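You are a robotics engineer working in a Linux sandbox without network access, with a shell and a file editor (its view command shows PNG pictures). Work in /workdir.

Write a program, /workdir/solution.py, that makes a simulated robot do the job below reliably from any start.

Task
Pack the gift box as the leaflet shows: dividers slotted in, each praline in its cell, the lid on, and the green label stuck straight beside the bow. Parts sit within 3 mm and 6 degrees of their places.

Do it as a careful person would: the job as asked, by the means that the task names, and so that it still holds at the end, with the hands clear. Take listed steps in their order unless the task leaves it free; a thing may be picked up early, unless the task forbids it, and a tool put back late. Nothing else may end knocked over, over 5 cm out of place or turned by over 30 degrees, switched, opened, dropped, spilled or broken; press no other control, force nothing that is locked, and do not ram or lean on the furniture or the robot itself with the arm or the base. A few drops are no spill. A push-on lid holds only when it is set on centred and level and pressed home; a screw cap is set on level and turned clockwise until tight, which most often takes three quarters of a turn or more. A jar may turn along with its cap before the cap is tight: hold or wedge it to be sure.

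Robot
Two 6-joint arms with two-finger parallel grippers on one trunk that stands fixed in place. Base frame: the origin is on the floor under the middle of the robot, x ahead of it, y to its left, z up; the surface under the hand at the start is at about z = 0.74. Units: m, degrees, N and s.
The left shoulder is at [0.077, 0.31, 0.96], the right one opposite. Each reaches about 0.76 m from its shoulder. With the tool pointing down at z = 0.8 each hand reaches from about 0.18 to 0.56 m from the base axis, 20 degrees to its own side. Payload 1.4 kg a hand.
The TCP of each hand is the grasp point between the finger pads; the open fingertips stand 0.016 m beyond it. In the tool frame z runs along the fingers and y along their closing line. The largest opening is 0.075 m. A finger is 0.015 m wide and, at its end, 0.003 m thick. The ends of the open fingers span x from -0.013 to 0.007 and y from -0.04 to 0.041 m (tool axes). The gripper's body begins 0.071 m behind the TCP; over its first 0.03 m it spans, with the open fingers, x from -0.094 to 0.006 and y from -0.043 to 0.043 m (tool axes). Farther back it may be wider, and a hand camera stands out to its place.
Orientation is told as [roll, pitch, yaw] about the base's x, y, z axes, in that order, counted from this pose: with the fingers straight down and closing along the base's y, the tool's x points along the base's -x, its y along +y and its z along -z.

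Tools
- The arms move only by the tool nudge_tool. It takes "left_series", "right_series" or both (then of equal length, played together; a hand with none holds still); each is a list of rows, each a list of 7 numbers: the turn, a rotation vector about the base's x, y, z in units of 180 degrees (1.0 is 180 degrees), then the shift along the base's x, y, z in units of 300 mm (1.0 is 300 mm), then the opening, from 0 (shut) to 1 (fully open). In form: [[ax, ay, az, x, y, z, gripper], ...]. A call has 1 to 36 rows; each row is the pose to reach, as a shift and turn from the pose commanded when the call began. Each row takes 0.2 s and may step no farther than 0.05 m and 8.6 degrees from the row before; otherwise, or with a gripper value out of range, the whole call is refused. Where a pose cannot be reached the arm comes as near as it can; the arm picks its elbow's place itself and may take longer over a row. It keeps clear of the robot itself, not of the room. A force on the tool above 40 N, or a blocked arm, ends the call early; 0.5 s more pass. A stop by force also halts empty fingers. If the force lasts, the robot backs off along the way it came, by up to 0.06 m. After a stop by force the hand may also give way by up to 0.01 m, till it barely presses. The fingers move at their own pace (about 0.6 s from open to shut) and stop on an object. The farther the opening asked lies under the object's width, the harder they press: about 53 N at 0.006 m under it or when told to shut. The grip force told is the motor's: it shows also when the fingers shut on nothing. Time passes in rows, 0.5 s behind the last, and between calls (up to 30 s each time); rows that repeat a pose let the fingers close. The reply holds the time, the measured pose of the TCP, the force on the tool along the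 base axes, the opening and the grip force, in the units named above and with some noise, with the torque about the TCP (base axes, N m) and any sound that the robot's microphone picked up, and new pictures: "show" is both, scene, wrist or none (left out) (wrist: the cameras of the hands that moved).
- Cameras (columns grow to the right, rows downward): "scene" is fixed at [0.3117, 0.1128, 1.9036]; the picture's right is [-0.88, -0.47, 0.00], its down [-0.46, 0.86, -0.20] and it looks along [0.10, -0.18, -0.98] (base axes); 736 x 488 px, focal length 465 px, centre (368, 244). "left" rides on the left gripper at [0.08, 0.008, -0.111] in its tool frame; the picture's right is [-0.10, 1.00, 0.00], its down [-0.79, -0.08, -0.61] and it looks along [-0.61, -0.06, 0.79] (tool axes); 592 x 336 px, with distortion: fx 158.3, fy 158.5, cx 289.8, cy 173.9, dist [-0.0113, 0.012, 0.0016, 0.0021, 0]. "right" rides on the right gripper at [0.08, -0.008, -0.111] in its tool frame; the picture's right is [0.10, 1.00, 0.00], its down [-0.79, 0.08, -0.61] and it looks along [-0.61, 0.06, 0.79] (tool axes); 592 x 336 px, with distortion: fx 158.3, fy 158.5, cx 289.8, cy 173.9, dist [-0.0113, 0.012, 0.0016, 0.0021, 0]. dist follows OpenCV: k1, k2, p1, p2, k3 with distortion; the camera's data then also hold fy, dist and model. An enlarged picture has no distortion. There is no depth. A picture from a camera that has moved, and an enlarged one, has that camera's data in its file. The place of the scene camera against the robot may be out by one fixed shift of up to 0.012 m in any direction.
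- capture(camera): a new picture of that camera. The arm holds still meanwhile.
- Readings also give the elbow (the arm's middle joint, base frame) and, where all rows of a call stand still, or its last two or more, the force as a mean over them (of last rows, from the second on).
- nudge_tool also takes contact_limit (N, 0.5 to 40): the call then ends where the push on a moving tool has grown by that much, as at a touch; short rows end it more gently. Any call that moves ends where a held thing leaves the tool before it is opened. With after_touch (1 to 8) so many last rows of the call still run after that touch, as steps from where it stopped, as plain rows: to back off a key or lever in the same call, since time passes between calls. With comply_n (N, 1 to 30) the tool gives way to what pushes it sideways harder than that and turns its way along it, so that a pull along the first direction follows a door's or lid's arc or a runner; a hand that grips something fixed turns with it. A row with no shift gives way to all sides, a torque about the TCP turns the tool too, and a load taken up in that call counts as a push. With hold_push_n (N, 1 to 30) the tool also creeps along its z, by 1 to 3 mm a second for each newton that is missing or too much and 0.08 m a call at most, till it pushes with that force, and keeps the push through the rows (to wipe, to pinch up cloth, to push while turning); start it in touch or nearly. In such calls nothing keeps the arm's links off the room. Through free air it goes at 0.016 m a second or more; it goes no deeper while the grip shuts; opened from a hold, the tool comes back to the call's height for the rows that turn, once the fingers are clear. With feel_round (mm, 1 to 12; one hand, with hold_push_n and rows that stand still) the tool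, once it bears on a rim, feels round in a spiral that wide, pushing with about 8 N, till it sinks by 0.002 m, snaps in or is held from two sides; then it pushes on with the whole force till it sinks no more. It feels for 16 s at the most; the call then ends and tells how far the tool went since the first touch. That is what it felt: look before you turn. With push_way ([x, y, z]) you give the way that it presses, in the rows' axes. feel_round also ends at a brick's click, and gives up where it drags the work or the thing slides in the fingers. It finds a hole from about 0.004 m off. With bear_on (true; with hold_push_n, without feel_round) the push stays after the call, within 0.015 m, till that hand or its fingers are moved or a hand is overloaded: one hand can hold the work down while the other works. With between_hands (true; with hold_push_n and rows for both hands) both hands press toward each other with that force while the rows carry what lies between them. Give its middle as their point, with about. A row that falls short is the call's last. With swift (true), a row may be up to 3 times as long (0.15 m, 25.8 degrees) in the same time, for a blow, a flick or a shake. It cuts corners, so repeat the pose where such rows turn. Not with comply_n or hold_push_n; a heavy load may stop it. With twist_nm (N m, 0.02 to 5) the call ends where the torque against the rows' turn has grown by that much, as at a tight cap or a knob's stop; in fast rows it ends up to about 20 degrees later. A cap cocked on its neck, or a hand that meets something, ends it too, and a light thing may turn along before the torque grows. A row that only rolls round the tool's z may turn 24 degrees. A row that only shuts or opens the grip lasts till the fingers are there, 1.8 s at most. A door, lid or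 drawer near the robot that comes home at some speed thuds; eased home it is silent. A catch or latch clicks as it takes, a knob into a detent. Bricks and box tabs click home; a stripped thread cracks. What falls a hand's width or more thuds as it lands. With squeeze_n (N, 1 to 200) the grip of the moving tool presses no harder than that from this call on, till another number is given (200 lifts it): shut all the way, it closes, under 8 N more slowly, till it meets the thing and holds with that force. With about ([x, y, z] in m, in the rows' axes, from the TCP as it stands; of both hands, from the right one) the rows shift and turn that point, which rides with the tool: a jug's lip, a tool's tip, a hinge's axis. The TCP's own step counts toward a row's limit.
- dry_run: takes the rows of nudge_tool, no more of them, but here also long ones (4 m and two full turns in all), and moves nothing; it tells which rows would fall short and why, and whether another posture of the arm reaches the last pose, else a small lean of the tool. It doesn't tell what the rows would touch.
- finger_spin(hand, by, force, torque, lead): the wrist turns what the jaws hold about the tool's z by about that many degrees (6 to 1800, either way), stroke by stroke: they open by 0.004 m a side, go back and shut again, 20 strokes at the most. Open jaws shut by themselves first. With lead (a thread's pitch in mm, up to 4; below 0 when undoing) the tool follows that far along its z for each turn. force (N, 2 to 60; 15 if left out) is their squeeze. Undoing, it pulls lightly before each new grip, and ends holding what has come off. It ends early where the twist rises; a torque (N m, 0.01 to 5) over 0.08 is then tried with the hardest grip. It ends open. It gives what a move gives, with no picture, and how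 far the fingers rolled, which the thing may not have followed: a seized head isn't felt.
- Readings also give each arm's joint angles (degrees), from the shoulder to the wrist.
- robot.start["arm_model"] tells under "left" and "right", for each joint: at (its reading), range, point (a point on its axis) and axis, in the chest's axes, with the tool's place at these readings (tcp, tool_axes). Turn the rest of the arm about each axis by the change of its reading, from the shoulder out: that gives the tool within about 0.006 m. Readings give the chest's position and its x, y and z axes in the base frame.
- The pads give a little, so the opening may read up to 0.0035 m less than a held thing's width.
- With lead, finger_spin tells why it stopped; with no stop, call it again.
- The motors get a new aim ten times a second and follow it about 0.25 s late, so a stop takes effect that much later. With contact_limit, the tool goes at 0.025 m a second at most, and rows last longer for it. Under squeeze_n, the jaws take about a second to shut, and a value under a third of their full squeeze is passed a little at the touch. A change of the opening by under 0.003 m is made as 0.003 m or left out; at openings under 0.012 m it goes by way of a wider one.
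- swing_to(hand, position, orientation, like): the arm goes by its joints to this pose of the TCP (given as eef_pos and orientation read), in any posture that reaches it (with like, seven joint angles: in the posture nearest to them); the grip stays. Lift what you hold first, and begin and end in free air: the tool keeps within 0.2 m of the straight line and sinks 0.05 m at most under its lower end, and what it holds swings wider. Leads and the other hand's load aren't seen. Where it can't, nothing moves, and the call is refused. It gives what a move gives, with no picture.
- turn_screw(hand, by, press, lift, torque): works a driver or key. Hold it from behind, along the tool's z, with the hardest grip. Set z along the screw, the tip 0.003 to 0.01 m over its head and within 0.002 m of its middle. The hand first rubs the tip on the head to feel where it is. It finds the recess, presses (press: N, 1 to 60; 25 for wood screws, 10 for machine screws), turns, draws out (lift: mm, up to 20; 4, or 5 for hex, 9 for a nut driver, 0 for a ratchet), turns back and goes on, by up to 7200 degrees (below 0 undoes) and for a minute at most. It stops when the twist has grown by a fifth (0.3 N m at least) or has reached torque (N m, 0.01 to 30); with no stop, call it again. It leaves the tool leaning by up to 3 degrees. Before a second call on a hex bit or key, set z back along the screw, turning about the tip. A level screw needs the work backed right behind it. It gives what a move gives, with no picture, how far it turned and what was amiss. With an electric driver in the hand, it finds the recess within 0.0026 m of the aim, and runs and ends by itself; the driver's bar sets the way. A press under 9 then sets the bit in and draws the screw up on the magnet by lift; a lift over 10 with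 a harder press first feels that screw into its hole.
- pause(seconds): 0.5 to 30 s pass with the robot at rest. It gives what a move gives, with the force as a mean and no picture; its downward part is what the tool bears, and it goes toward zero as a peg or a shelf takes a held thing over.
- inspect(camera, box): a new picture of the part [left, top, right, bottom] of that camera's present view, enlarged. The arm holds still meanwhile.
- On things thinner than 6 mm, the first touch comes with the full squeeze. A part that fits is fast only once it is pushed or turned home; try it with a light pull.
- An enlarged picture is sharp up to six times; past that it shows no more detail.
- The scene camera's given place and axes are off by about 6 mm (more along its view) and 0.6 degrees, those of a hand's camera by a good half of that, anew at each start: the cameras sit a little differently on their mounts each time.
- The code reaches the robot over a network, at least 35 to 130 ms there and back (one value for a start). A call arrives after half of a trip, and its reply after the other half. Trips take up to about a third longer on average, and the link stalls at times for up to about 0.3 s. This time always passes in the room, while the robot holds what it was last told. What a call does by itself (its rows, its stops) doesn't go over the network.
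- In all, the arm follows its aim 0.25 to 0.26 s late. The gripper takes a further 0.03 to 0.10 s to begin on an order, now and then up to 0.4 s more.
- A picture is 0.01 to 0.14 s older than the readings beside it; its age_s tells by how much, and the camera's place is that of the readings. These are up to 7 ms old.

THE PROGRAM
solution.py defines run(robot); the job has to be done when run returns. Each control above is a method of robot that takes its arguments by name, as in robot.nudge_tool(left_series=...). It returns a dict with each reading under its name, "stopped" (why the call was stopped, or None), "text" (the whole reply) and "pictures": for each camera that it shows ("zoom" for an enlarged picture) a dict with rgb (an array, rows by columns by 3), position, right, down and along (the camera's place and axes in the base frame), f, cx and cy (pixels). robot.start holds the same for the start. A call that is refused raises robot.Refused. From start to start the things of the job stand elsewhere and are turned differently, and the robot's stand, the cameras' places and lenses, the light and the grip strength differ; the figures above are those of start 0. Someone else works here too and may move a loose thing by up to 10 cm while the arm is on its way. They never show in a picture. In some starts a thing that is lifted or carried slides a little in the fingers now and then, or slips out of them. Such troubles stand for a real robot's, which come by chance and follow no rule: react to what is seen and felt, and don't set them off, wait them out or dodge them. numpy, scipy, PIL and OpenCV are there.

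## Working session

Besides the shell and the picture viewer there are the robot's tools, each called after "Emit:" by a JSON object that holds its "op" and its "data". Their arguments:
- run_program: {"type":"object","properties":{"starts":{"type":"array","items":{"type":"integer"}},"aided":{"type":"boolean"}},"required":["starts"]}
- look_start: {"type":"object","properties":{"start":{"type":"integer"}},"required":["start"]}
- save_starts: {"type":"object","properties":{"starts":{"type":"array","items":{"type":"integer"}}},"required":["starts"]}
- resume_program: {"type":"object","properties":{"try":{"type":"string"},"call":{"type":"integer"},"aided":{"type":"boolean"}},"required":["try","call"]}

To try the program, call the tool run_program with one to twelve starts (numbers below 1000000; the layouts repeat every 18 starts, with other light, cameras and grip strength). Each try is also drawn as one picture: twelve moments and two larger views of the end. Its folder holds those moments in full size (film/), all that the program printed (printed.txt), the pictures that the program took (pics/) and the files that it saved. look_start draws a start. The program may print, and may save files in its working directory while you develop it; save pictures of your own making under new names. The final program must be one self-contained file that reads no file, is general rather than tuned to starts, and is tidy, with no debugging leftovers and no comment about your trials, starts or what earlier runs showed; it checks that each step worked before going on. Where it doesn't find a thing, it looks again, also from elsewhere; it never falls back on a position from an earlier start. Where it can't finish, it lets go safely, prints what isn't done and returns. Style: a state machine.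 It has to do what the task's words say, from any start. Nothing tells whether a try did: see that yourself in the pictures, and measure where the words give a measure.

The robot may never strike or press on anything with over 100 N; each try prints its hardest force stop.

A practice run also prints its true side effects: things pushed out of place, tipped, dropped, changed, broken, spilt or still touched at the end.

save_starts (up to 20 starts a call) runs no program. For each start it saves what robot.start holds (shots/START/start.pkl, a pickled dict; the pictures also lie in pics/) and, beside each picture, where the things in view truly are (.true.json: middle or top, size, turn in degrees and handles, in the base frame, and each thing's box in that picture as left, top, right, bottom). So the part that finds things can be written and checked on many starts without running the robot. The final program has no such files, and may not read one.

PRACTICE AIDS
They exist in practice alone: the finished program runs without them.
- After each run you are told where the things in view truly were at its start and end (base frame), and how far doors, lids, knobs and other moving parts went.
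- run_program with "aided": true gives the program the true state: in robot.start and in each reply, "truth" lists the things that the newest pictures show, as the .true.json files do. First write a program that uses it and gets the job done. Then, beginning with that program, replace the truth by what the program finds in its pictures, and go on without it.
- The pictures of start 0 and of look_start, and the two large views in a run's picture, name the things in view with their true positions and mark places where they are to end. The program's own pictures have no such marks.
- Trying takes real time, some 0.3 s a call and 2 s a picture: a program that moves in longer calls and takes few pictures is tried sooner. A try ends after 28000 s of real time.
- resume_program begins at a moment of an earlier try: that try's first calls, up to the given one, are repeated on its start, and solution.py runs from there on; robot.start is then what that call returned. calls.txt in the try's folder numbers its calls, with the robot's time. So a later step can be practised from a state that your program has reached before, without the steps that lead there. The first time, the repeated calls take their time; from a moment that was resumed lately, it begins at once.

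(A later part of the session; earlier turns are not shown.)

```bash
cd /workdir && cat src/g_cell.py src/f_room.py
```

```text
# ---------------------------------------------------------------------------- the workplace

WORK_AREA = (0.2, 0.84, -0.72, 0.55)
PRALINE_AREA = (0.2, 0.84, -0.3, 0.55)
TRAVEL_HEIGHTS = (0.79, 0.8, 0.81, 0.82, 0.84, 0.87, 0.91)
# Where on the table the cameras are aimed, in this order, to search for each thing.
LOOKOUTS = {BOX: ((0.44, -0.12), (0.33, -0.25), (0.45, 0.05), (0.55, -0.2)),
            RACK: ((0.52, -0.42), (0.44, -0.52), (0.6, -0.32)),
            LID: ((0.6, -0.08), (0.5, -0.2), (0.6, 0.08), (0.38, 0.05)),
            PACKAGE: ((0.36, -0.14), (0.44, -0.04), (0.4, -0.26)),
            LABEL: ((0.52, 0.38), (0.44, 0.44), (0.58, 0.28)),
            Praline: ((0.52, 0.26), (0.36, 0.32), (0.36, 0.08), (0.5, 0.08), (0.66, 0.2), (0.6, 0.0),
                      (0.46, 0.0), (0.3, -0.03), (0.46, -0.2), (0.28, -0.25), (0.26, 0.18), (0.6, 0.4))}


def level(frame):
    return pose(frame[:3, 3], UP * yaw_of(frame))


def raised(frame, by):
    return shift(z=by) @ frame


def resting_pose(arm):
    return arm.facing((0.3, 0.4 * arm.model.side, 0.95), 10)


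@dataclass
class Load:
    """What a hand holds: the thing, its frame in the tool's frame and where it is meant to go."""
    arm: Arm
    thing: object
    held: np.ndarray
    goal: object = None

    def __post_init__(self):
        self.width = self.arm.opening

    @property
    def present(self):
        return self.arm.grip == 0 and self.arm.opening > 0.6 * self.width - 0.0003

    @property
    def pose(self):
        return self.arm.pose @ self.held

    def tool(self, frame):
        return frame @ inv(self.held)


class Workplace:
    """The two arms, what they know of the things on the table, and how they look and get about."""

    def __init__(self, robot):
        readings = dict(robot.start)
        self.left, self.right = Arm(robot, readings, "left"), Arm(robot, readings, "right")
        self.known = {}
        self.loose, self.packed, self.slotted = [], [], []
        self.parked, self.load, self.missing = set(), None, None

    def solids(self, *without):
        """Everything that the hands must keep clear of, but for the things named."""
        def whole(shape, frame):
            if shape is BOX:
                return box_walls(frame)
            if shape is LABEL:
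                return [Solid(at((*apply(frame, (0.038, 0, 0))[:2], TABLE), frame), (0.14, 0.12, DISPENSER_HEIGHT))]
            extra = [Solid(frame, (BOW, 0.02, shape.size[2] + 0.02))] if shape in (LID, PACKAGE) else []
            return [Solid(frame, shape.size)] + extra
        solids = [TABLE_TOP, ROBOT_BASE]
        for shape, frame in self.known.items():
            solids += whole(shape, frame) if shape not in without else []
        for divider in DIVIDERS:
            holder, frame = (BOX, divider.place) if divider in self.slotted else (RACK, divider.slot)
            if holder in self.known and holder not in without and divider not in without:
                solids.append(Solid(self.known[holder] @ frame, divider.size))
        frames = [praline.pose for praline in self.loose if praline not in without]
        frames += [self.known[BOX] @ cell.pose for cell in self.packed if BOX in self.known and cell not in without]
        return solids + [Solid(frame, Praline.size, 0.0145) for frame in frames]

    def cost(self, arm, tool, opening, solids, wanted=0.012):
        strain = arm.model.strain(tool)
        return strain if np.isinf(strain) else strain + crowding(clearance(tool, hand_spheres(opening), solids), wanted)

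    def travel(self, arm, target, lowest=0.81, alone=True):
        """Goes up, across by the joints and down again, as low as the hand and its load stay clear."""
        if alone:
            self.park(self.right if arm is self.left else self.left)
        self.parked.discard(arm.name)
        spheres, solids, start = hand_spheres(round(arm.opening, 3)), self.solids(), arm.pose
        if self.load and self.load.arm is arm:
            spheres, solids = np.vstack([spheres, footprint(self.load.thing, self.load.held)]), self.solids(self.load.thing)
        for height in [height for height in TRAVEL_HEIGHTS if height >= lowest]:
            above, over = (raised(end, max(height - end[2, 3], 0)) for end in (start, target))
            up, down = arm.model.line(start, above, 0.02), arm.model.line(over, target, 0.02)
            count = int(max(np.abs(down[0] - up[-1]).max() / 5, gap(above, over)[0] / 0.04)) + 1
            across = np.linspace(up[-1], arm.model.line(over, over, 1)[0], count + 1)
            if min(clearance(arm.model.forward(q), spheres, solids) for q in across) > 0.012:
                break
        arm.follow([*up, *across[1:], *down])

    def park(self, arm):
        if arm.name not in self.parked:
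            self.travel(arm, resting_pose(arm), 0.84, alone=False)
            self.parked.add(arm.name)

    def viewpoint(self, arm, point, distance, tilt=0, turn=0):
        """A pose from which the camera sees a point this far ahead of the fingers."""
        solids = self.solids()
        options = [(extra / 30, arm.facing(point, tilt + extra, turn) @ shift(z=-distance)) for extra in range(0, 64, 4)]
        return cheapest(options, lambda tool: self.cost(arm, tool, FULL_OPENING, solids, 0.04), "look from there")

    def overview(self, arm, point, distance=0.24):
        """Goes to take a wide picture of the table around a point."""
        self.travel(arm, self.viewpoint(arm, (*point[:2], TABLE), distance))
        return arm.look(apply(arm.pose, [(x, y, 0.24) for x in (0.1, -0.14) for y in (-0.27, 0.27)]), 0)

    def arm_for(self, point):
        return self.left if point[1] > 0.04 and self.left.calibrated else self.right

    def recognise(self, view, shape, area, yaw=0):
        """The fit of a thing that stands somewhere in this area, if the picture shows it."""
        score, guess = search(view, shape.pattern, area, np.arange(-90, 90, 4) + yaw)
        guess = raised(guess, DISPENSER_HEIGHT if shape is LABEL else 0)
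        fit = track(view, shape.edges, guess, [0.015] * 3 + [4] * 3, (24, 12, 6, 3, 2))
        LOG("recognise", shape.name, "%.2f %.2f" % (score, fit.share), V(fit.pose))  #DEV
        return fit if fit.share > shape.share and score > (0.35 if fit.share > 0.85 else 0.55) else None

    def find(self, shape):
        """Searches the table for a thing, beginning where it was last seen."""
        last = self.known.get(shape)
        for point in ([] if last is None else [last[:2, 3]]) + list(LOOKOUTS[shape]):
            view = self.overview(self.arm_for(point), point)
            fit = self.recognise(view, shape, WORK_AREA, 0 if last is None else yaw_of(last))
            if fit:
                self.known[shape], self.missing = level(fit.pose), None
                return self.known[shape]
        raise Setback("the %s is not to be seen" % shape.name)

    def measure(self, arm, shape, view=None):
        """Measures a known thing from where the arm is. Returns how far it is from where it was."""
        last = self.known[shape]
        view = view or arm.look(apply(last, shape.corners))
        fit = track(view, shape.edges, last, [0.005] * 3 + [1.5] * 3, (16, 8, 4, 2, 2))
        LOG("measure", shape.name, "%.2f" % fit.share, V(fit.pose))  #DEV
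        if fit.share < 0.55 or gap(fit.pose, last)[0] > 0.005:
            afresh = self.recognise(view, shape, around(last[:3, 3], 0.12), yaw_of(last))
            fit = afresh if afresh and afresh.share > fit.share else fit
        if fit.share < shape.share:
            self.missing = shape
            raise Setback("the %s is not where it was" % shape.name)
        self.known[shape], self.missing = fit.pose, None
        return norm(apply(fit.pose, shape.corners) - apply(last, shape.corners), axis=1).max()

    def hover(self, arm, shape, target):
        """Goes to target(), a pose that depends on where a thing is, until a look shows the thing there."""
        for _ in range(5):
            self.travel(arm, target())
            if self.measure(arm, shape) < 0.008:
                return
        raise Setback("the %s keeps moving" % shape.name)

    def approach(self, arm, shape, grip, opening):
        """Brings the open fingers to a grip on a known thing, after a last look from just above."""
        arm.grip = opening / FULL_OPENING
        self.hover(arm, shape, lambda: raised(self.known[shape] @ grip, 0.03))
        target = self.known[shape] @ grip
        arm.line(raised(target, 0.016), step=0.008)
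        arm.settle(raised(target, 0.016), 0.003, 0.004, 3)
        arm.line(raised(target, 0.001), step=0.004)
        arm.settle(target, 0.001, 0.0012, 4)

    def let_go(self, arm, opening, rise=0.04):
        if self.load and not self.load.present:
            raise Setback("the hand has lost what it held")
        self.load = None
        arm.open_to(opening)
        arm.line(raised(arm.pose, 0.015), raised(arm.pose, rise), step=0.008)

    def note_pralines(self, view, area=PRALINE_AREA):
        """Brings the list of loose pralines up to date for the part of the table in this picture."""
        def shown(point):
            pixels = view.project(cuboid(0.04, 0.04, 0.025) + point)
            return (area[0] < point[0] - 0.01 < area[1] - 0.02 and area[2] < point[1] - 0.01 < area[3] - 0.02
                    and view.holds(pixels, 4).all() and view.sample(view.clear, pixels[None]).all())
        solids = [Solid(frame, (*shape.size[:2], 1)) for shape, frame in self.known.items() if shape in (BOX, RACK)]
        fresh = []
        for _, point, kind in sorted(((*spot, kind) for kind in KINDS for spot in kind.spots(view, area)),
                                     key=lambda spot: -spot[0]):
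            if (all(solid.distance(point[None])[0] > 0.006 for solid in solids)
                    and all(norm(point - other.pose[:3, 3]) > 0.02 for other in fresh)):
                same = [old for old in self.loose if old.kind is kind and norm(point - old.pose[:3, 3]) < 0.018]
                fresh.append(same[0] if same and same[0] not in fresh else Praline(kind, pose(point)))
        self.loose = fresh + [old for old in self.loose if not shown(old.pose[:3, 3])
                              and all(gap(old.pose, new.pose)[0] > 0.022 for new in fresh)]

    def measure_praline(self, arm, praline):
        """Measures a loose praline from close by. Returns how far it is from where it was."""
        last, kind = praline.pose, praline.kind
        view = arm.look(apply(last, cuboid(*praline.size)), 0.03)
        near = [point for _, point in kind.spots(view, around(last[:3, 3], 0.04))]
        point = min(near, key=lambda point: norm(point - last[:3, 3]), default=last[:3, 3])
        heights = last[2, 3] + np.array([0, 0.005, -0.005, 0.012, -0.012])
        fit = kind.locate(view, point, heights, (0.015, 0.015, 0.008, 1, 1), yaw_of(last))
        LOG("praline", kind.name, len(near), "%.2f" % fit.share, V(fit.pose))  #DEV
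        if fit.share < 0.5:
            self.loose.remove(praline)
            self.note_pralines(self.overview(arm, last[:2, 3], 0.2))
            raise Setback("the %s praline is not where it was" % kind.name)
        praline.pose = level(fit.pose)
        return gap(praline.pose, last)[0]

    def calibrate(self, arm):
        """Learns the arm's camera and joints from its own fingers and from five looks at the box."""
        side = arm.model.side
        arm.open_to(FULL_OPENING)
        self.travel(arm, at((0.36, 0.1 * side, 1.0), rot_y(-15) @ FINGERS_DOWN))
        balance_colours(arm)
        for point in ((0.25, 0.22), (0.27, 0.36), (0.26, 0.08), (0.3, 0.48)):
            self.travel(arm, at((point[0], point[1] * side, 0.88), FINGERS_DOWN))
            if calibrate_mount(arm):
                break
        else:
            raise Setback("the fingertips are not seen clearly")
        first = BOX not in self.known
        box = self.find(BOX) if first else self.known[BOX]
        box, sightings = at((*box[:2, 3], TABLE), level(box)), []
        for tilt, turn in ((10, 0), (30, -50), (5, 55), (35, 35), (5, -35)):
            self.travel(arm, self.viewpoint(arm, box[:3, 3], 0.21, tilt, turn) @ shift(x=0.03))
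            view = arm.look(apply(box, BOX.corners), 0.03)
            fit = self.recognise(view, BOX, around(box[:3, 3], 0.12), yaw_of(box))
            if fit:
                sightings.append((arm.model.inverse(view.tool) - arm.offsets, inv(view.tool) @ fit.pose, fit.covariance))
        if len(sightings) >= 4:
            box, error = calibrate_joints(arm, sightings, box, (0.03, 0.03, 5) if first else (0.003, 0.003, 0.5))
            LOG("calibrated", arm.name, arm.offsets, V(box), "%.1f" % (error * 1e3))  #DEV
            self.known[BOX], arm.calibrated = box, error < 0.004
        if not arm.calibrated:
            raise Setback("the looks at the box do not agree")


# ---------------------------------------------------------------------------- keeping clear


@dataclass
class Solid:
    """An upright block with rounded vertical edges that stands on its frame's origin."""
    frame: np.ndarray
    size: tuple
    radius: float = 0.0

    def distance(self, points):
        local = (points - self.frame[:3, 3]) @ self.frame[:3, :3]
        flat = np.abs(local[:, :2]) - np.array(self.size[:2]) / 2 + self.radius
        beside = norm(np.maximum(flat, 0), axis=1) + np.minimum(flat.max(1), 0) - self.radius
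        above = local[:, 2] - self.size[2]
        return np.hypot(np.maximum(beside, 0), np.maximum(above, 0)) + np.minimum(np.maximum(beside, above), 0)


TABLE_TOP = Solid(shift(z=TABLE), (9, 9, 0))
ROBOT_BASE = Solid(shift(z=TABLE), (0.33, 0.85, 0.113))


@lru_cache(maxsize=None)
def hand_spheres(opening):
    """The hand as rows of (x, y, z, radius) in the tool's frame."""
    depths, backs, thicknesses = FINGER_SECTIONS[::-1].T
    rows = []
    for z in (FINGERTIP, 0.011, 0.006, 0.0, -0.008, -0.018, -0.03, -0.048, -0.068):
        back, thickness = np.interp(z, depths, backs), np.interp(z, depths, thicknesses)
        for x in np.linspace(0.006, back, 3 + int(-back / 0.012)):
            rows += [(x, side * (opening / 2 + y), z, 0) for side in (-1, 1) for y in (0, thickness)]
    rows += [(x, y, -0.086, 0.016) for x in (-0.08, -0.044, -0.008) for y in (-0.03, 0, 0.03)]
    rows += [(-0.044, 0, z, 0.04) for z in (-0.13, -0.17)]
    rows += [(x, 0, -0.121, 0.008) for x in (0.02, 0.04, 0.06)] + [(0.088, 0, -0.121, 0.018)]
    return np.array(rows)


def clearance(tool, spheres, solids):
    points = apply(tool, spheres[:, :3])
    return min((solid.distance(points) - spheres[:, 3]).min() for solid in solids)


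def crowding(room, wanted):
    """What it costs to have less room than wanted; touching is out of the question."""
    return np.inf if room < 0.0005 else 4 * max(1 - room / wanted, 0) ** 2


def best_of(options, cost, slack=0.0):
    """The lowest total cost, to within the slack, and its choice.

    An option is (base cost, *choice), and cost(*choice) adds to it.
    """
    lowest, best = np.inf, None
    for base, *choice in sorted(options, key=lambda option: option[0]):
        if base + slack >= lowest:
            break
        total = base + cost(*choice)
        if total < lowest:
            lowest, best = total, choice
    return lowest, best


def cheapest(options, cost, what, slack=0.0):
    best = best_of(options, cost, slack)[1]
    if best is None:
        raise Setback("there is no way to " + what)
    return best[0] if len(best) == 1 else best


def box_walls(box):
    walls = [(shift(y=side * (BOX_WIDTH - WALL) / 2), (BOX_LENGTH, WALL, BOX_HEIGHT)) for side in (-1, 1)]
    walls += [(shift(x=side * (BOX_LENGTH - WALL) / 2), (WALL, BOX_WIDTH, BOX_HEIGHT)) for side in (-1, 1)]
    return [Solid(box @ frame, size) for frame, size in walls]


def footprint(thing, frame=np.eye(4), step=0.02):
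    """Points all over the underside of a thing, as spheres without a radius."""
    xs, ys = (np.linspace(-side / 2, side / 2, 2 + int(side / step)) for side in thing.size[:2])
    return np.pad(apply(frame, [(x, y, 0.002) for x in xs for y in ys]), ((0, 0), (0, 1)))


def plate_grip(along, depth, tilt, turn):
    """The tool on an upright plate that runs along x, with the fingers' lowest corner at this height."""
    lean = rot_z(turn) @ rot_y(-tilt) @ FINGERS_DOWN @ shift(z=-FINGERTIP)
    return shift(along, 0, depth + 0.006 * abs(np.sin(np.radians(tilt)))) @ lean


def label_grip(pitch):
    """The tool on the label's free end, with the fingers sloping down to it at this angle."""
    return shift(0.012 - LABEL_LENGTH / 2) @ rot_y(pitch - 90) @ rot_z(90) @ FINGERS_DOWN @ shift(z=-FINGERTIP)


def round_grip(direction, tilt, height):
    """The tool round an upright axis, with the fingers' lowest corner at this height."""
    lean = rot_z(direction) @ rot_y(-tilt) @ FINGERS_DOWN @ shift(z=0.004 - FINGERTIP)
    return shift(z=height - apply(lean, (0.006, 0, FINGERTIP))[2]) @ lean


def hook_grip(direction, tilt, roll, beyond):
    """The shut fingers, lying flat, with their tips this far beyond a praline's axis and just under its top."""
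    return rot_z(direction) @ shift(beyond, 0, 0.016) @ rot_y(-tilt) @ rot_z(roll) @ FINGERS_DOWN @ shift(z=-FINGERTIP)
```

```bash
cd /workdir && cat src/b_arm.py dev/trace.py
```

```text
# ---------------------------------------------------------------------------- the arms

FINGERS_DOWN = rot_y(180)
FULL_OPENING = 0.075
FINGERTIP = 0.016
# A finger's cross-sections along the tool's z: (z, x of its slanted edge, thickness).
FINGER_SECTIONS = np.array([(FINGERTIP, -0.005, 0.003), (-0.009, -0.029, 0.008),
                            (-0.03, -0.052, 0.017), (-0.068, -0.094, 0.027)])
UPPER_ARM, FOREARM, WRIST = 0.264, (0.245, 0.06), 0.074
WRIST_TO_TCP = shift(0.1663, 0, -0.044) @ rot_y(90)
TCP_TO_WRIST = inv(WRIST_TO_TCP)
JOINT_LOW = np.array([-148, -88, 22, -88, 2, -118.0])
JOINT_HIGH = np.array([173, 118, 175, 88, 178, 118.0])
COMFORT = np.array([20, 20, 40, 20, 20, 20.0])
FRICTION_BAND = np.array([0.3, 1.15, 0.75, 0.62, 0.65, 0.6])
ALL_BUT_ELBOW, SMOOTH_JOINTS = [0, 1, 3, 4, 5], [0, 3, 4, 5]


class Kinematics:
    """Closed-form model of one arm; side is 1 for the left and -1 for the right one."""

    def __init__(self, side, displacement=0.0):
        self.side = side
        self.shoulder = np.array([0.06, 0.3 * side, 0.96]) + displacement

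    def forward(self, q):
        s = self.side
        return (pose(self.shoulder, (0, 0, -s * q[0])) @ pose((0.02, 0, 0), (0, q[1], 0))
                @ pose((0, 0, UPPER_ARM), (0, q[2] - 90, 0))
                @ pose((FOREARM[0], 0, FOREARM[1]), (0, q[3], 0))
                @ pose((WRIST, 0, 0), (0, 0, s * (q[4] - 90))) @ rot_x(-s * q[5]) @ WRIST_TO_TCP)

    def inverse(self, tool):
        wrist = tool @ TCP_TO_WRIST
        x, y, z = (wrist[:3, 3] - self.shoulder).tolist()
        azimuth = heading((x, y))
        m = (rot_z(-azimuth) @ wrist).tolist()
        pitch = math.atan2(-m[2][0], m[0][0])
        swing, roll = heading((math.hypot(m[0][0], m[2][0]), m[1][0])), heading((m[1][1], -m[1][2]))
        out, rise = math.hypot(x, y) - 0.02 - WRIST * math.cos(pitch), z + WRIST * math.sin(pitch)
        a, b, d = UPPER_ARM, math.hypot(*FOREARM), math.hypot(out, rise)
        bend, lift = (math.degrees(math.acos(max(-1, min(cosine, 1))))
                      for cosine in ((d * d - a * a - b * b) / (2 * a * b), (a * a + d * d - b * b) / (2 * a * d)))
        upper, elbow = 90 - heading((out, rise)) - lift, bend + heading(FOREARM)
        return np.array([-self.side * azimuth, upper, elbow, math.degrees(pitch) - upper - elbow + 90,
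                         90 + self.side * swing, -self.side * roll])

    def nearest(self, tool, q, free, height_weight=1.0):
        """Joint angles that put the TCP at the tool's position, moving only the free joints."""
        def miss(angles):
            now = self.forward(angles)
            return np.r_[(tool[:3, 3] - now[:3, 3]) * [1e3, 1e3, 1e3 * height_weight],
                         rotation_vector(tool @ inv(now)) * [0.3, 0.3, 1.5]]
        q = q.copy()
        for _ in range(2):
            error = miss(q)
            slopes = np.array([error - miss(q + 0.01 * np.eye(6)[j]) for j in free]).T / 0.01
            q[free] += np.linalg.lstsq(slopes, error, rcond=None)[0]
        return q

    def strain(self, tool):
        """What it costs to hold this pose: nothing while all joints are well within their range."""
        q = self.inverse(tool)
        margins = np.minimum(q - JOINT_LOW, JOINT_HIGH - q)
        return np.inf if margins.min() < 2 else float(np.square(np.maximum(1 - margins / COMFORT, 0)).sum())

    def line(self, start, end, step):
        distance, angle = gap(start, end)
        count = int(max(distance / step, angle / 6)) + 1
        return [np.clip(self.inverse(blend(start, end, (k + 1) / count)), JOINT_LOW, JOINT_HIGH)
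                for k in range(count)]

    def azimuth(self, point):
        return heading(np.asarray(point)[:2] - self.shoulder[:2])


class Arm:
    """Moves one arm. Each joint is led by its friction band, so that it stops where it should.

    Poses and joint angles are the readings corrected by the joints' calibrated offsets.
    """

    def __init__(self, robot, readings, name):
        self.robot, self.readings, self.name = robot, readings, name
        self.stated = self.model = Kinematics(1 if name == "left" else -1)
        self.offsets, self.calibrated = np.zeros(6), False
        if "pictures" not in readings or name not in readings["pictures"]: return  #DEV
        self.command = self.reading
        self.lens = readings["pictures"][name]
        self.stated_mount = self.mount = inv(self.reading) @ stated_camera(self.lens)
        self.gains = np.ones(3)
        self.grip = min(1.0, self.opening / FULL_OPENING)
        self.lead = {1: FRICTION_BAND.copy(), -1: -FRICTION_BAND}

    @property
    def reading(self):
        roll, pitch, yaw = self.readings[self.name + "_orientation"]
        return at(self.readings[self.name + "_eef_pos"],
                  rot_z(yaw) @ rot_y(pitch) @ rot_x(roll) @ FINGERS_DOWN)

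    @property
    def joints(self):
        return self.stated.inverse(self.reading) + self.offsets

    @property
    def pose(self):
        return self.model.forward(self.joints)

    @property
    def opening(self):
        return self.readings[self.name + "_opening"]

    @property
    def slack(self):
        """The command's offset at which no joint is pushed either way."""
        return (self.lead[1] + self.lead[-1]) / 2

    def send(self, commands, **options):
        """Plays commanded poses, split up to fit the row limits."""
        poses, last = [], self.command
        for target in commands:
            distance, angle = gap(last, target)
            count = int(max(distance / 0.048, angle / 8.3)) + 1
            poses += [blend(last, target, (k + 1) / count) for k in range(count)]
            last = target
        for first in range(0, len(poses), 36):
            part = poses[first:first + 36]
            rows = [[*rotation_vector(p @ inv(self.command)) / 180,
                     *(p[:3, 3] - self.command[:3, 3]) / 0.3, self.grip] for p in part]
            reply = self.robot.nudge_tool(**{self.name + "_series": np.array(rows).tolist()}, **options)
            self.readings.update(reply)
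            self.command = part[-1]
            if reply["stopped"]:
                self.command = self.reading
                self.lead = {1: FRICTION_BAND.copy(), -1: -FRICTION_BAND}
                raise Setback(reply["stopped"])

    def follow(self, path, free=True):
        """Follows a path of joint angles and eases off. In free air it learns from where it came to rest."""
        last, way, commands = self.joints, np.zeros(6), []
        for q in path:
            moving = np.abs(q - last) > 0.06
            way = np.where(moving, np.sign(q - last), way)
            last = np.where(moving, q, last)
            leads = np.where(way > 0, self.lead[1], np.where(way < 0, self.lead[-1], self.slack))
            commands.append(self.stated.forward(last + leads - self.offsets))
        commands += [commands[-1]] * 2 + [self.stated.forward(last + self.slack - self.offsets)]
        self.send(commands)
        lesson = np.clip(0.5 * (last - self.joints), -0.25, 0.25) * free
        for sign in (1, -1):
            learned = self.lead[sign] + np.where(way == sign, lesson, 0)
            self.lead[sign] = sign * np.clip(sign * learned, 0.4 * FRICTION_BAND, 1.9 * FRICTION_BAND)

    def line(self, *targets, step=0.03, free=True):
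        """Moves the TCP along straight lines, at most step metres per row."""
        stops = (self.pose, *targets)
        self.follow([q for a, b in zip(stops, targets) for q in self.model.line(a, b, step)], free)

    def creep(self, target, step=0.003):
        """A short, slow and exact move. The elbow, which sticks and jumps, stays as it is."""
        start, q, path = self.pose, self.joints, []
        count = int(gap(start, target)[0] / step) + 1
        for k in range(count):
            q = self.model.nearest(blend(start, target, (k + 1) / count), q, ALL_BUT_ELBOW)
            path.append(q)
        self.follow(path)

    def settle(self, target, sideways=0.0005, height=0.0015, tries=6):
        """Repeats small corrections, each with the smoothest joints that can make it."""
        for _ in range(tries):
            off = target[:3, 3] - self.pose[:3, 3]
            turn = rotation_vector(target @ inv(self.pose))
            LOG("  settle", off * 1e3, turn)  #DEV
            if norm(turn[:2]) > 1.3 or norm(off) > 0.008:
                self.line(target, step=0.01)
            elif abs(off[2]) > height or norm(off[:2]) > sideways or abs(turn[2]) > 0.3:
                smooth = self.model.nearest(target, self.joints, SMOOTH_JOINTS, 0.05)
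                if abs(self.model.forward(smooth)[2, 3] - target[2, 3]) < height:
                    self.follow([smooth])
                else:
                    self.creep(target)
            else:
                break

    def swing(self, target):
        """Goes by the joints, in free air. This also tells where the command stands."""
        joints = self.model.inverse(target) - self.offsets
        command = self.stated.forward(joints)
        turn = command @ inv(FINGERS_DOWN)
        angles = np.degrees([np.arctan2(turn[2, 1], turn[2, 2]), -np.arcsin(turn[2, 0]),
                             np.arctan2(turn[1, 0], turn[0, 0])])
        self.readings.update(self.robot.swing_to(
            hand=self.name, position=command[:3, 3].tolist(), orientation=angles.tolist(),
            like=np.insert(joints, 2, 0).tolist()))
        self.command = command

    def open_to(self, width, **options):
        self.grip = float(np.clip(width / FULL_OPENING, 0, 1))
        self.send([self.command], **options)

    def close(self, force=200):
        """Shuts the fingers and returns the width at which they stop."""
        self.open_to(0, squeeze_n=force)
        return self.opening

    def facing(self, point, tilt, turn=0.0):
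        """The tool at a point, leaning away from the shoulder and rolled round its own axis."""
        return at(point, rot_z(self.model.azimuth(point)) @ rot_y(-tilt) @ rot_z(turn) @ FINGERS_DOWN)

    def look(self, points, border=0.01):
        """An enlarged picture of the hand camera that takes in these points."""
        seen = apply(inv(self.pose @ self.mount), points).reshape(-1, 3)
        depth = np.maximum(seen[:, 2:], 0.05)
        pixels = seen[:, :2] / depth * self.lens["f"] + [self.lens["cx"], self.lens["cy"]]
        size, margin = np.array(self.lens["rgb"].shape[1::-1]), border * self.lens["f"] / depth
        low, high = (pixels - margin).min(0), (pixels + margin).max(0)
        half = size / 2 * np.clip(((high - low) / size).max(), 1 / 5, 0.9)
        middle = np.clip((low + high) / 2, half, size - half)
        box = np.r_[middle - half, middle + half].round().astype(int).tolist()
        picture = self.robot.inspect(camera=self.name, box=box)["pictures"]["zoom"]
        joints = self.stated.inverse(stated_camera(picture) @ inv(self.stated_mount)) + self.offsets
        tool = self.model.forward(joints)
        return View(picture, tool @ self.mount, tool, self.opening, self.gains)


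# ---- dev only
import pickle, time, os, io
np.set_printoptions(precision=2, suppress=True, linewidth=200)
VIEWS = []; COUNT = [0]; DEV = {}
def NOTE_VIEW(view, picture, gains):
    view.index = DEV['robot'].calls
    pickle.dump(dict(pic={k: v for k, v in picture.items()}, camera=view.camera, tool=view.tool, opening=view.opening, gains=gains), open('v%03d.pkl' % view.index, 'wb'))
def TRACE(view, points, found, misses, seen):
    im = view.rgb[:, :, ::-1].clip(0,255).astype(np.uint8).copy()
    for q, m in zip(found, misses): im[int(round(q[1])), int(round(q[0]))] = (0, 255, 0) if abs(m) < .9 else (255, 0, 255)
    COUNT[0] += 1; cv2.imwrite('t%03d_%03d.jpg' % (view.index, COUNT[0]), im, [1, 93])
def V(T): return np.round(as_vector(T) * ([1e3] * 3 + [1] * 3), 1).tolist()
def LOG(*a):
    with open('log.txt', 'a') as f: print('[%d]' % DEV['robot'].calls, *a, file=f)
class WATCH:
    def __init__(self, robot): self.inner, self.calls, self.start, self.Refused = robot, 0, robot.start, robot.Refused; DEV['robot'] = self
    def __getattr__(self, name):
        def call(**k):
            self.calls += 1; r = getattr(self.inner, name)(**k)
            if r.get('stopped'): LOG('STOPPED', r['stopped'])
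            if r.get('truth'): DEV['truth'] = r['truth']; pickle.dump(r['truth'], open('truth%03d.pkl' % self.calls, 'wb'))
            for line in r['text'].splitlines():
                if not line.startswith(('time_s', 'left_', 'right_', 'chest', 'left joints allow', 'right joints allow', 'taken')) and name != 'inspect': LOG('TEXT', line[:200])
            return r
        return call
def FIXED():
    d = {k: v for k, v in globals().items() if isinstance(v, (Shape, Divider))}
    d.update({'K%d' % i: v for i, v in enumerate(KINDS)}); d.update({'C%d' % i: v for i, v in enumerate(CELLS)}); d.update({'S%d' % i: v for i, v in enumerate(SHORT_DIVIDERS)})
    d.update({k: v for k, v in globals().items() if isinstance(v, type) and v.__module__ == Shape.__module__}); d['robot'] = DEV['robot']
    return d
def CHECKPOINT(robot, job, state):
    ids = {id(v): k for k, v in FIXED().items()}
    class P(pickle.Pickler):
        def persistent_id(self, o): return ids.get(id(o))
    name = getattr(state, 'func', state).__name__
    DEV['state'] = name; DEV.setdefault('visits', Counter())[name] += 1
    LOG('STATE', name, job.left.readings.get('time_s'), round(time.time() - DEV.setdefault('t0', time.time())))
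    with open('ck%03d.pkl' % robot.calls, 'wb') as f: P(f, 2).dump((job, name, robot.calls))
def RESUME(robot, job, state):
    if not os.path.exists('/workdir/dev/resume.txt') or robot.start.get('time_s') == 0: return job, state
    fixed = FIXED()
    class U(pickle.Unpickler):
        def persistent_load(self, k): return fixed[k]
    path, *name = open('/workdir/dev/resume.txt').read().split()
    old, was, robot.calls = U(open(path, 'rb')).load()
    old.left.readings.update({k: v for k, v in robot.start.items() if k.startswith(('left_', 'right_', 'time'))})
    for k, v in job.__dict__.items(): old.__dict__.setdefault(k, v)
    return old, getattr(old, name[0] if name else was)
def SHOT(arm, points, border=.01): return arm.look(points, border)
def SCENE(job, P, size):
    r = DEV['robot']
    if 'scene' not in DEV: DEV['scene'] = View(r.capture(camera='scene')['pictures']['scene'])
    v = DEV['scene']; u = v.project(P); w = max(30, .65 * size * v.focal / norm(P - v.camera[:3, 3])); u = np.clip(u, [w, w * .663], v.size - [w, w * .663])
    p = r.inspect(camera='scene', box=[int(x) for x in (u[0] - w, u[1] - w * .663, u[0] + w, u[1] + w * .663)])['pictures']['zoom']
    cv2.imwrite('s%03d.png' % r.calls, p['rgb'][:, :, ::-1])
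def FINAL(self):
    SCENE(self, self.known[PACKAGE][:3, 3], .25)
def TRUE(self, cell):
    t = DEV.get('truth')
    if not t: return ''
    box = [x for x in t if x['name'] == 'praline box']
    if not box: return ''
    pts = [x['centre'] for x in t if 'divider' in x['name'] or x['name'] == 'praline box']
    yaw = box[0]['yaw']; yaw += 180 * (abs(wrap(yaw - yaw_of(self.known[BOX]))) > 90)
    if abs(wrap(yaw - yaw_of(self.known[BOX]))) < 1: yaw += np.clip(wrap(yaw_of(self.known[BOX]) - yaw), -.5, .5)
    B = pose(np.mean(pts, 0) if len(pts) == 7 else box[0]['centre'], UP * yaw) @ cell.pose
    for x in t:
        p = apply(inv(B), x['centre'])
        if cell.kind.name in x['name'] and norm(p[:2]) < .02: return 'TRUE', (p[:2] * 1e3).round(1).tolist(), x['tilt'], round(wrap(x['yaw'] - yaw, 90 if cell.kind.flats == 90 else 60))
    return ''
```

```bash
cd /workdir && grep -h "check \(dark\|white\|square\|pink\|green\|red\)" runs/03[01]_start*/log.txt | sed "s/, 0\.0\|, -0\.0//g" | cut -c1-120 | head -70; cat src/d_parts.py | sed -n 1,261p
```

```text
[303] check square milk 0.85 [0.1, 1.4, 0.2, -0.1] ('TRUE', [-0.1, 1.1], 0, 0)
[372] check dark dome 0.55 [1.0, 1.1] ('TRUE', [6.5, 6.1], 14, 25)
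[405] check pink fluted 0.30 [-1.1, -2.2] ('TRUE', [-0.7, -2.8], 0, -8)
[438] check red dome 0.64 [-0.7, 1.0, 0.1] 
[485] check pink fluted 0.30 [-1.1, -2.6] ('TRUE', [0.9, 6.9], 18, -28)
[519] check white nut 0.80 [0.2, 0.5, -0.1] ('TRUE', [-0.2, 0.4], 0, -2)
[546] check green pistachio 1.00 [0.6, 0.9, 0.2, -1.8] 
[287] check square milk 0.76 [-0.5, 0.5, 0.4] ('TRUE', [-0.6, 1.5], 0, 0)
[319] check dark dome 0.57 [0.5, -0.4] ('TRUE', [0.4, -0.6], 1, 15)
[346] check red dome 0.52 [-0.4, 2.9] 
[366] check red dome 0.54 [-2.3, 0.1] 
[381] check red dome 0.54 [-3.2, -0.5] 
[396] check red dome 0.59 [-2.4, -0.6, 0.1] 
[431] check pink fluted 0.37 [-0.1, 1.0] ('TRUE', [0.1, 0.9], 1, -15)
[461] check white nut 0.77 [0.1, 0.9, -0.1] ('TRUE', [-0.2, 1.7], 1, -22)
[494] check green pistachio 1.00 [1.0, 2.3, 0.1, -0.7] 
[508] check green pistachio 1.00 [0.4, -0.8, 0.2, 0.1] 
[532] check dark dome 0.75 [-0.5, 1.1, 0.1] ('TRUE', [-0.7, 0.2], 0, 3)
[562] check square milk 0.51 [-0.6, 0.7, 0.1] ('TRUE', [0.1, 0.7], 0, 0)
[591] check red dome 0.48 [-0.2, 1.4] 
[625] check pink fluted 0.36 [1.5, 0.6] ('TRUE', [0.6, 1.0], 0, -15)
[655] check green pistachio 0.98 [0.1, 1.6, 0.3, -1.4] ('TRUE', [-0.9, 2.5], 0, -2)
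[291] check dark dome 0.68 [0.8, 0.4, 0.1] ('TRUE', [0.7, -0.2], 1, -12)
[322] check square milk 0.88 [-1.3, 0.1, 1.5] ('TRUE', [-0.9, -0.4], 1, 0)
[360] check red dome 0.68 [-1.2, 1.8, 0.1] 
[376] check red dome 0.64 [-4.4, 0.2] 
[392] check red dome 0.68 [-4.6, -1.0] 
[408] check red dome 0.68 [-3.0, -1.2, 0.1] 
[423] check red dome 0.70 [-0.7, 0.6, 0.1] 
[475] check pink fluted 1.00 [-0.7, 2.1] ('TRUE', [-0.6, 1.9], 1, 4)
[492] check pink fluted 1.00 [-0.6, 0.7] ('TRUE', [-0.9, 0.4], 1, 4)
[526] check green pistachio 0.30 [-0.3, 0.7, 49.3] ('TRUE', [2.1, 5.4], 90, -12)
[534] check green pistachio 0.24 [-0.3, 0.5, 48.8] ('TRUE', [2.1, 5.4], 90, -12)
[542] check green pistachio 0.26 [-0.3, 0.3, 49.5] ('TRUE', [2.1, 5.4], 90, -12)
[550] check green pistachio 0.18 [-0.3, 0.3, 48.7] ('TRUE', [2.1, 5.4], 90, -12)
[558] check green pistachio 0.24 [-0.3, 0.5, 48.9] ('TRUE', [2.1, 5.4], 90, -12)


# ---------------------------------------------------------------------------- the parts

TABLE = 0.74
BOX_LENGTH, BOX_WIDTH, BOX_HEIGHT, WALL, FLOOR, PITCH = 0.239, 0.082, 0.030, 0.003, 0.004, 0.039
DIVIDER_HEIGHT, DIVIDER_THICKNESS, RACK_HEIGHT = 0.016, 0.002, 0.010
LABEL_LENGTH, LABEL_WIDTH, DISPENSER_HEIGHT = 0.06, 0.05, 0.076


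@dataclass(eq=False)
class Shape:
    """A kind of thing. Its frame lies in the middle of its underside."""
    name: str
    size: tuple
    edges: callable
    pattern: tuple = None
    share: float = 0.45

    @cached_property
    def corners(self):
        return cuboid(*self.size)


def cuboid(length, width, height, foot=0.0):
    return np.array([(x * length / 2, y * width / 2, foot + z * height)
                     for x in (-1, 1) for y in (-1, 1) for z in (0, 1)])


def hand_bodies(opening):
    """Corner points of the convex pieces of the two fingers, in the tool's frame."""
    levels = [[(x, opening / 2 + y, z) for x in (0.006, back) for y in (0, thickness)]
              for z, back, thickness in FINGER_SECTIONS]
    return [np.array(a + b) * [1, side, 1] for side in (-1, 1) for a, b in zip(levels, levels[1:])]


def finger_edges(_eye):
    """The outline of the fully open fingertips, in the tool's frame."""
    rows = []
    for side in (-1, 1):
        y = FULL_OPENING / 2
        for start, end, inward, step in (
                ((0.006, y + 0.0034, 0.013), (0.006, y + 0.0068, -0.006), (0, -1, 0), 0.001),
                ((0.005, y, 0.0156), (-0.004, y, 0.0156), (0, 1, 0), 0.001),
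                ((-0.0062, y, 0.0141), (-0.017, y, 0.0023), (0, 1, 0), 0.001),
                ((0.006, y + 0.0016, 0.016), (0.006, y + 0.0024, 0.016), (0, 0, -1), 0.0004)):
            rows.append(edge(*np.array([start, end, inward]) * [1, side, 1], step, 0))
    return [(np.vstack(rows), "hand", "not hand")]


def pinching_edges(eye):
    """The outline of the nearer fingertip on a thin plate, as seen from the side."""
    y = np.sign(eye[1]) * 0.003
    corners = np.array([(0.006, y, -0.02), (0.006, y, FINGERTIP), (-0.005, y, FINGERTIP), (-0.029, y, -0.009)])
    return [(np.vstack([edge(a, b, corners.mean(0) - a, 0.0007, 0.0015) for a, b in zip(corners, corners[1:])]),
             "hand", "not hand")]


def box_edges(eye):
    """The box's outline, the inner edge of its rim and the borders of its golden floor."""
    outer, rims, floor, rim = [outline(BOX.corners, eye)], [], [], UP * BOX_HEIGHT
    for k in range(4):
        out, along = rot_z(90 * k)[:3, :2].T

        def side(a, b, height, inward):
            return edge(out * a - along * b + height, out * a + along * b + height, inward)
        a, b = np.roll([BOX_LENGTH / 2 - WALL, BOX_WIDTH / 2 - WALL], k)
        if eye @ out > a:
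            floor.append(side(a, b, rim, out))
        elif eye @ out < a - 0.15 * eye[2]:
            rims.append(side(a, b, rim, -UP))
            rows = side(a, b, UP * FLOOR, UP)
            sight = rows[:, :3] + (eye - rows[:, :3]) * (BOX_HEIGHT - FLOOR) / (eye[2] - FLOOR)
            shown = (np.abs(sight[:, :2]) < [BOX_LENGTH / 2 - WALL, BOX_WIDTH / 2 - WALL]).all(1)
            floor.append(rows[shown & (np.abs(wrap(rows[:, :3] @ along, PITCH)) > 0.008)])
    return [(np.vstack(rows), inside, outside) for rows, inside, outside in (
        (outer, "reddish", "not reddish"), (rims, "lining", "not lining"), (floor, "reddish", "gold")) if rows]


def rack_edges(eye):
    return [(outline(RACK.corners, eye), "wood", "not wood gold")]


def label_edges(eye):
    return [(outline(LABEL.corners, eye, 0.001), "label", "not label")]


def label_front_edges(_eye):
    """The label's far edge and the sides next to it, in a frame on that edge."""
    half = LABEL_WIDTH / 2
    rows = [edge((-0.012, y, 0), (0, y, 0), (0, -y, 0), 0.0005, 0.001) for y in (-half, half)]
    return [(np.vstack(rows + [edge((0, -half, 0), (0, half, 0), (-1, 0, 0), 0.001)]), "label", "not label")]


BOX = Shape("box", (BOX_LENGTH, BOX_WIDTH, BOX_HEIGHT), box_edges, (0.14, [
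    ("maroon", BOX_HEIGHT, 1.0, band(BOX_LENGTH, BOX_WIDTH, 0.005)),
    ("maroon", BOX_HEIGHT, -0.5, within(0.2, 0.02)),
    ("gold", BOX_HEIGHT / 2, 0.3, within(0.2, 0.05))]), 0.35)
RACK = Shape("rack", (0.15, 0.26, RACK_HEIGHT), rack_edges, (0.17, [
    ("wood", RACK_HEIGHT, 1.0, band(0.15, 0.26, 0.012)),
    ("wood", RACK_HEIGHT, -0.7, band(0.175, 0.285, 0.012))]))
LABEL = Shape("label", (LABEL_LENGTH, LABEL_WIDTH, 0), label_edges, (0.05, [
    ("label", DISPENSER_HEIGHT, 1.0, band(LABEL_LENGTH, LABEL_WIDTH, 0.008)),
    ("label", DISPENSER_HEIGHT, -0.5, band(LABEL_LENGTH + 0.02, LABEL_WIDTH + 0.02, 0.008)),
    ("label", DISPENSER_HEIGHT, -0.3, within(0.012, 0.02, 0.013))]))


@dataclass(eq=False)
class Divider:
    """A divider with its slot in the rack's frame and its place in the box's frame."""
    length: float
    slot: np.ndarray
    place: np.ndarray

    @property
    def size(self):
        return self.length, DIVIDER_THICKNESS, DIVIDER_HEIGHT

    def edges(self, eye):
        return [(outline(cuboid(*self.size), eye, 0.001), "gold", "not gold")]


LONG_DIVIDER = Divider(0.232, pose((0.054, 0, FLOOR), UP * 90), shift(z=FLOOR))
SHORT_DIVIDERS = [Divider(0.075, shift(-0.029, 0.05 * k, FLOOR), pose((-PITCH * k, 0, FLOOR), UP * 90))
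                  for k in (0, 1, -1, 2, -2)]
DIVIDERS = (LONG_DIVIDER, *SHORT_DIVIDERS)

LID_LENGTH, LID_WIDTH, LID_HEIGHT, LID_WALL, RIBBON, BOW = 0.244, 0.087, 0.015, 0.002, 0.016, 0.061
LID_SEAT = shift(z=0.018)


def ribbon_edges(eye):
    """The lid's ribbon, from the bow down to the foot of the nearer side."""
    near, half, top = np.sign(eye[1]) * (LID_WIDTH / 2 + 0.0008), RIBBON / 2, LID_HEIGHT + 0.0005
    rows = [edge((x, y, top), (x, near, z), (-x, 0, 0), 0.0007, 0.001)
            for x in (-half, half) for y, z in ((0.3 * near, top), (near, 0))]
    end = 0 if abs(eye[1]) > abs(near) else top
    rows.append(edge((-half, near, end), (half, near, end), (0, -near, top - end), 0.0007))
    return [(np.vstack(rows), "gold", "not gold")]


def lid_edges(eye):
    rim = outline(LID.corners, eye, 0.003)
    return [(rim[np.abs(rim[:, 0]) > RIBBON], "not gold", "not gold")] + ribbon_edges(eye)


def package_edges(eye):
    """Both borders of the box's rim as it shows through the clear lid, and the foot of a wall in plain view."""
    rows = []
    for k in range(4):
        out, along = rot_z(90 * k)[:3, :2].T
        a, b = np.roll([BOX_LENGTH / 2, BOX_WIDTH / 2], k)
        plain = eye @ out > a + 0.4 * eye[2]
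        for middle, inward in ((out * (a - WALL) + UP * BOX_HEIGHT, out),
                               (out * a, UP) if plain else (out * a + UP * BOX_HEIGHT, -out)):
            rows.append(edge(middle - along * b, middle + along * b, inward, trim=0.005))
    return [(np.vstack(rows), "veiled", "not veiled")]


def bow_pattern(height):
    return [("gold", height, 0.7, within(RIBBON, LID_WIDTH)), ("gold", height + 0.01, 0.3, within(BOW, RIBBON))]


LID = Shape("lid", (LID_LENGTH, LID_WIDTH, LID_HEIGHT), lid_edges, (
    0.08, bow_pattern(LID_HEIGHT) + [("gold", LID_HEIGHT, -2.0, band(0.12, 0.12, 0.012))]))
PACKAGE = Shape("closed box", (LID_LENGTH, LID_WIDTH, LID_SEAT[2, 3] + LID_HEIGHT), package_edges, (
    0.14, bow_pattern(BOX_HEIGHT)[:1] + [("veiled", BOX_HEIGHT, 0.7, band(BOX_LENGTH, BOX_WIDTH, 0.005))]), 0.35)
LABEL_PLACE, LABEL_FRONT = pose((0.0748, 0, PACKAGE.size[2] + 0.0013), UP * 90), shift(LABEL_LENGTH / 2)


def turned(profile, sides=28):
    """Corner points of a body with these (radius, height) pairs, given in millimetres."""
    angles = np.radians(90 + np.arange(sides) * 360 / sides)
    return np.array([(r * np.cos(a), r * np.sin(a), z) for r, z in profile for a in angles]) / 1000


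def rounded_block(width, height, radius):
    ball = [rot_z(a)[:3, :3] @ rot_y(b)[:3, 0] for a in range(0, 360, 45) for b in range(-90, 91, 45)]
    return (cuboid(width - 2 * radius, width - 2 * radius, height - 2 * radius, radius)[:, None]
            + radius * np.array(ball)).reshape(-1, 3)


DOME = turned(((13.5, 0), (13.5, 11), (12.4, 16), (9.3, 19.8), (4.5, 21.7), (1, 22)))
NUT = turned(((5.3, 17.5), (5.3, 19.6), (3, 21.6)))


@dataclass(eq=False)
class Kind:
    """A kind of praline. It has flats every `flats` degrees and looks the same every `period`."""
    name: str
    colour: str
    body: np.ndarray
    width: float = 0.027
    flats: float = 0
    period: float = 0
    roughness: float = 0.0003

    @property
    def spot_height(self):
        return 0.021 if self.colour == "cream" else 0.012

    def spots(self, view, area):
        rings = ((self.colour, 0.008, 0.75), (self.colour, 0.004, 0.25), (self.colour, 0.02, -1.3), ("label", 0.02, -1.0))
        if self.colour == "cream":
            rings = ("milk", 0.0012, 1.0), ("not cream", 0.0085, -0.4), ("brown", 0.0085, -1.0)
        return spots(view, rings, self.spot_height, area)

    def locate(self, view, point, heights, spread, yaw=0.0):
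        """The best fit along the line of sight to a praline at this point, tried at these heights."""
        ray, fits = point + UP * self.spot_height - view.camera[:3, 3], []
        for height in heights:
            guess = pose(point + ray * (height - point[2]) / ray[2], UP * yaw)
            fits.append(self.fit(view, guess, (*spread, 15 if self.flats else 0.1), np.arange(0, self.flats or 1, 15)))
            if fits[-1].share > 0.8:
                break
        return max(fits, key=lambda fit: fit.share)

    def fit(self, view, guess, spread, yaws=(0,), on_gold=False):
        """Fits the patch of colour first and the exact outline then. A white praline's patch is its nut."""
        white = self.colour == "cream"

        def patch(eye):
            if white:
                return [(outline(NUT, eye, 0.0005), "brown", "not brown")]
            return [(outline(self.body, eye, 0.001), *(("not gold", "gold") if on_gold else (self.colour, "not " + self.colour)))]

        def exact(eye):
            rim = outline(self.body, eye, 0.001)
            return [(rim, "any", "any")] + patch(eye) if white else [(rim, "any", "any" if on_gold else "not " + self.colour)]
        size = view.focal / norm(guess[:3, 3] - view.camera[:3, 3])
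        reaches = [max(2.0, reach * size) for reach in (0.007, 0.004, 0.002, 0.001)]
        rough = max((track(view, patch, guess @ rot_z(yaw), spread, reaches, None, self.roughness) for yaw in yaws),
                    key=lambda fit: fit.share)
        fit = track(view, exact, at(guess[:3, 3], rough.pose), spread, (reaches[-1], 3, 2), rough.pose, self.roughness)
        fit.share = min(fit.share, 3 * rough.share)
        if self.period > self.flats:
            x, y = np.meshgrid(*[np.linspace(-0.008, 0.008, 33)] * 2)
            top = view.sample(view.light, view.project(apply(fit.pose, np.stack([x, y, np.full_like(x, 0.0208)], -1))))
            fit.pose = fit.pose @ rot_z(90 * (len(yaws) > 1 and top.mean(1).std() > top.mean(0).std()))
        return fit


KINDS = (Kind("dark dome", "dark", DOME * 0.989),
         Kind("white nut", "cream", turned(((12.8, 0), (13.5, 16.2), (12.3, 18)))),
         Kind("square milk", "milk", rounded_block(0.0247, 0.02, 0.002), 0.025, 90, 180),
         Kind("pink fluted", "pink", DOME, roughness=0.0008),
         Kind("green pistachio", "green", turned(((14.6, 0), (14.6, 16.5), (11.75, 20.6)), 6), 0.025, 60, 60),
         Kind("red dome", "red", DOME * 0.984))


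@dataclass(eq=False)
class Praline:
    kind: Kind
    pose: np.ndarray
    staged: bool = False
    size = (0.029, 0.029, 0.022)


# The leaflet's back row from left to right, then its front row; places are in the box's frame.
CELLS = ([Praline(kind, shift((k - 2.5) * PITCH, PITCH / 2, FLOOR)) for k, kind in enumerate(KINDS)]
         + [Praline(kind, shift((k - 2.5) * PITCH, -PITCH / 2, FLOOR)) for k, kind in enumerate(KINDS[::-1])])
```

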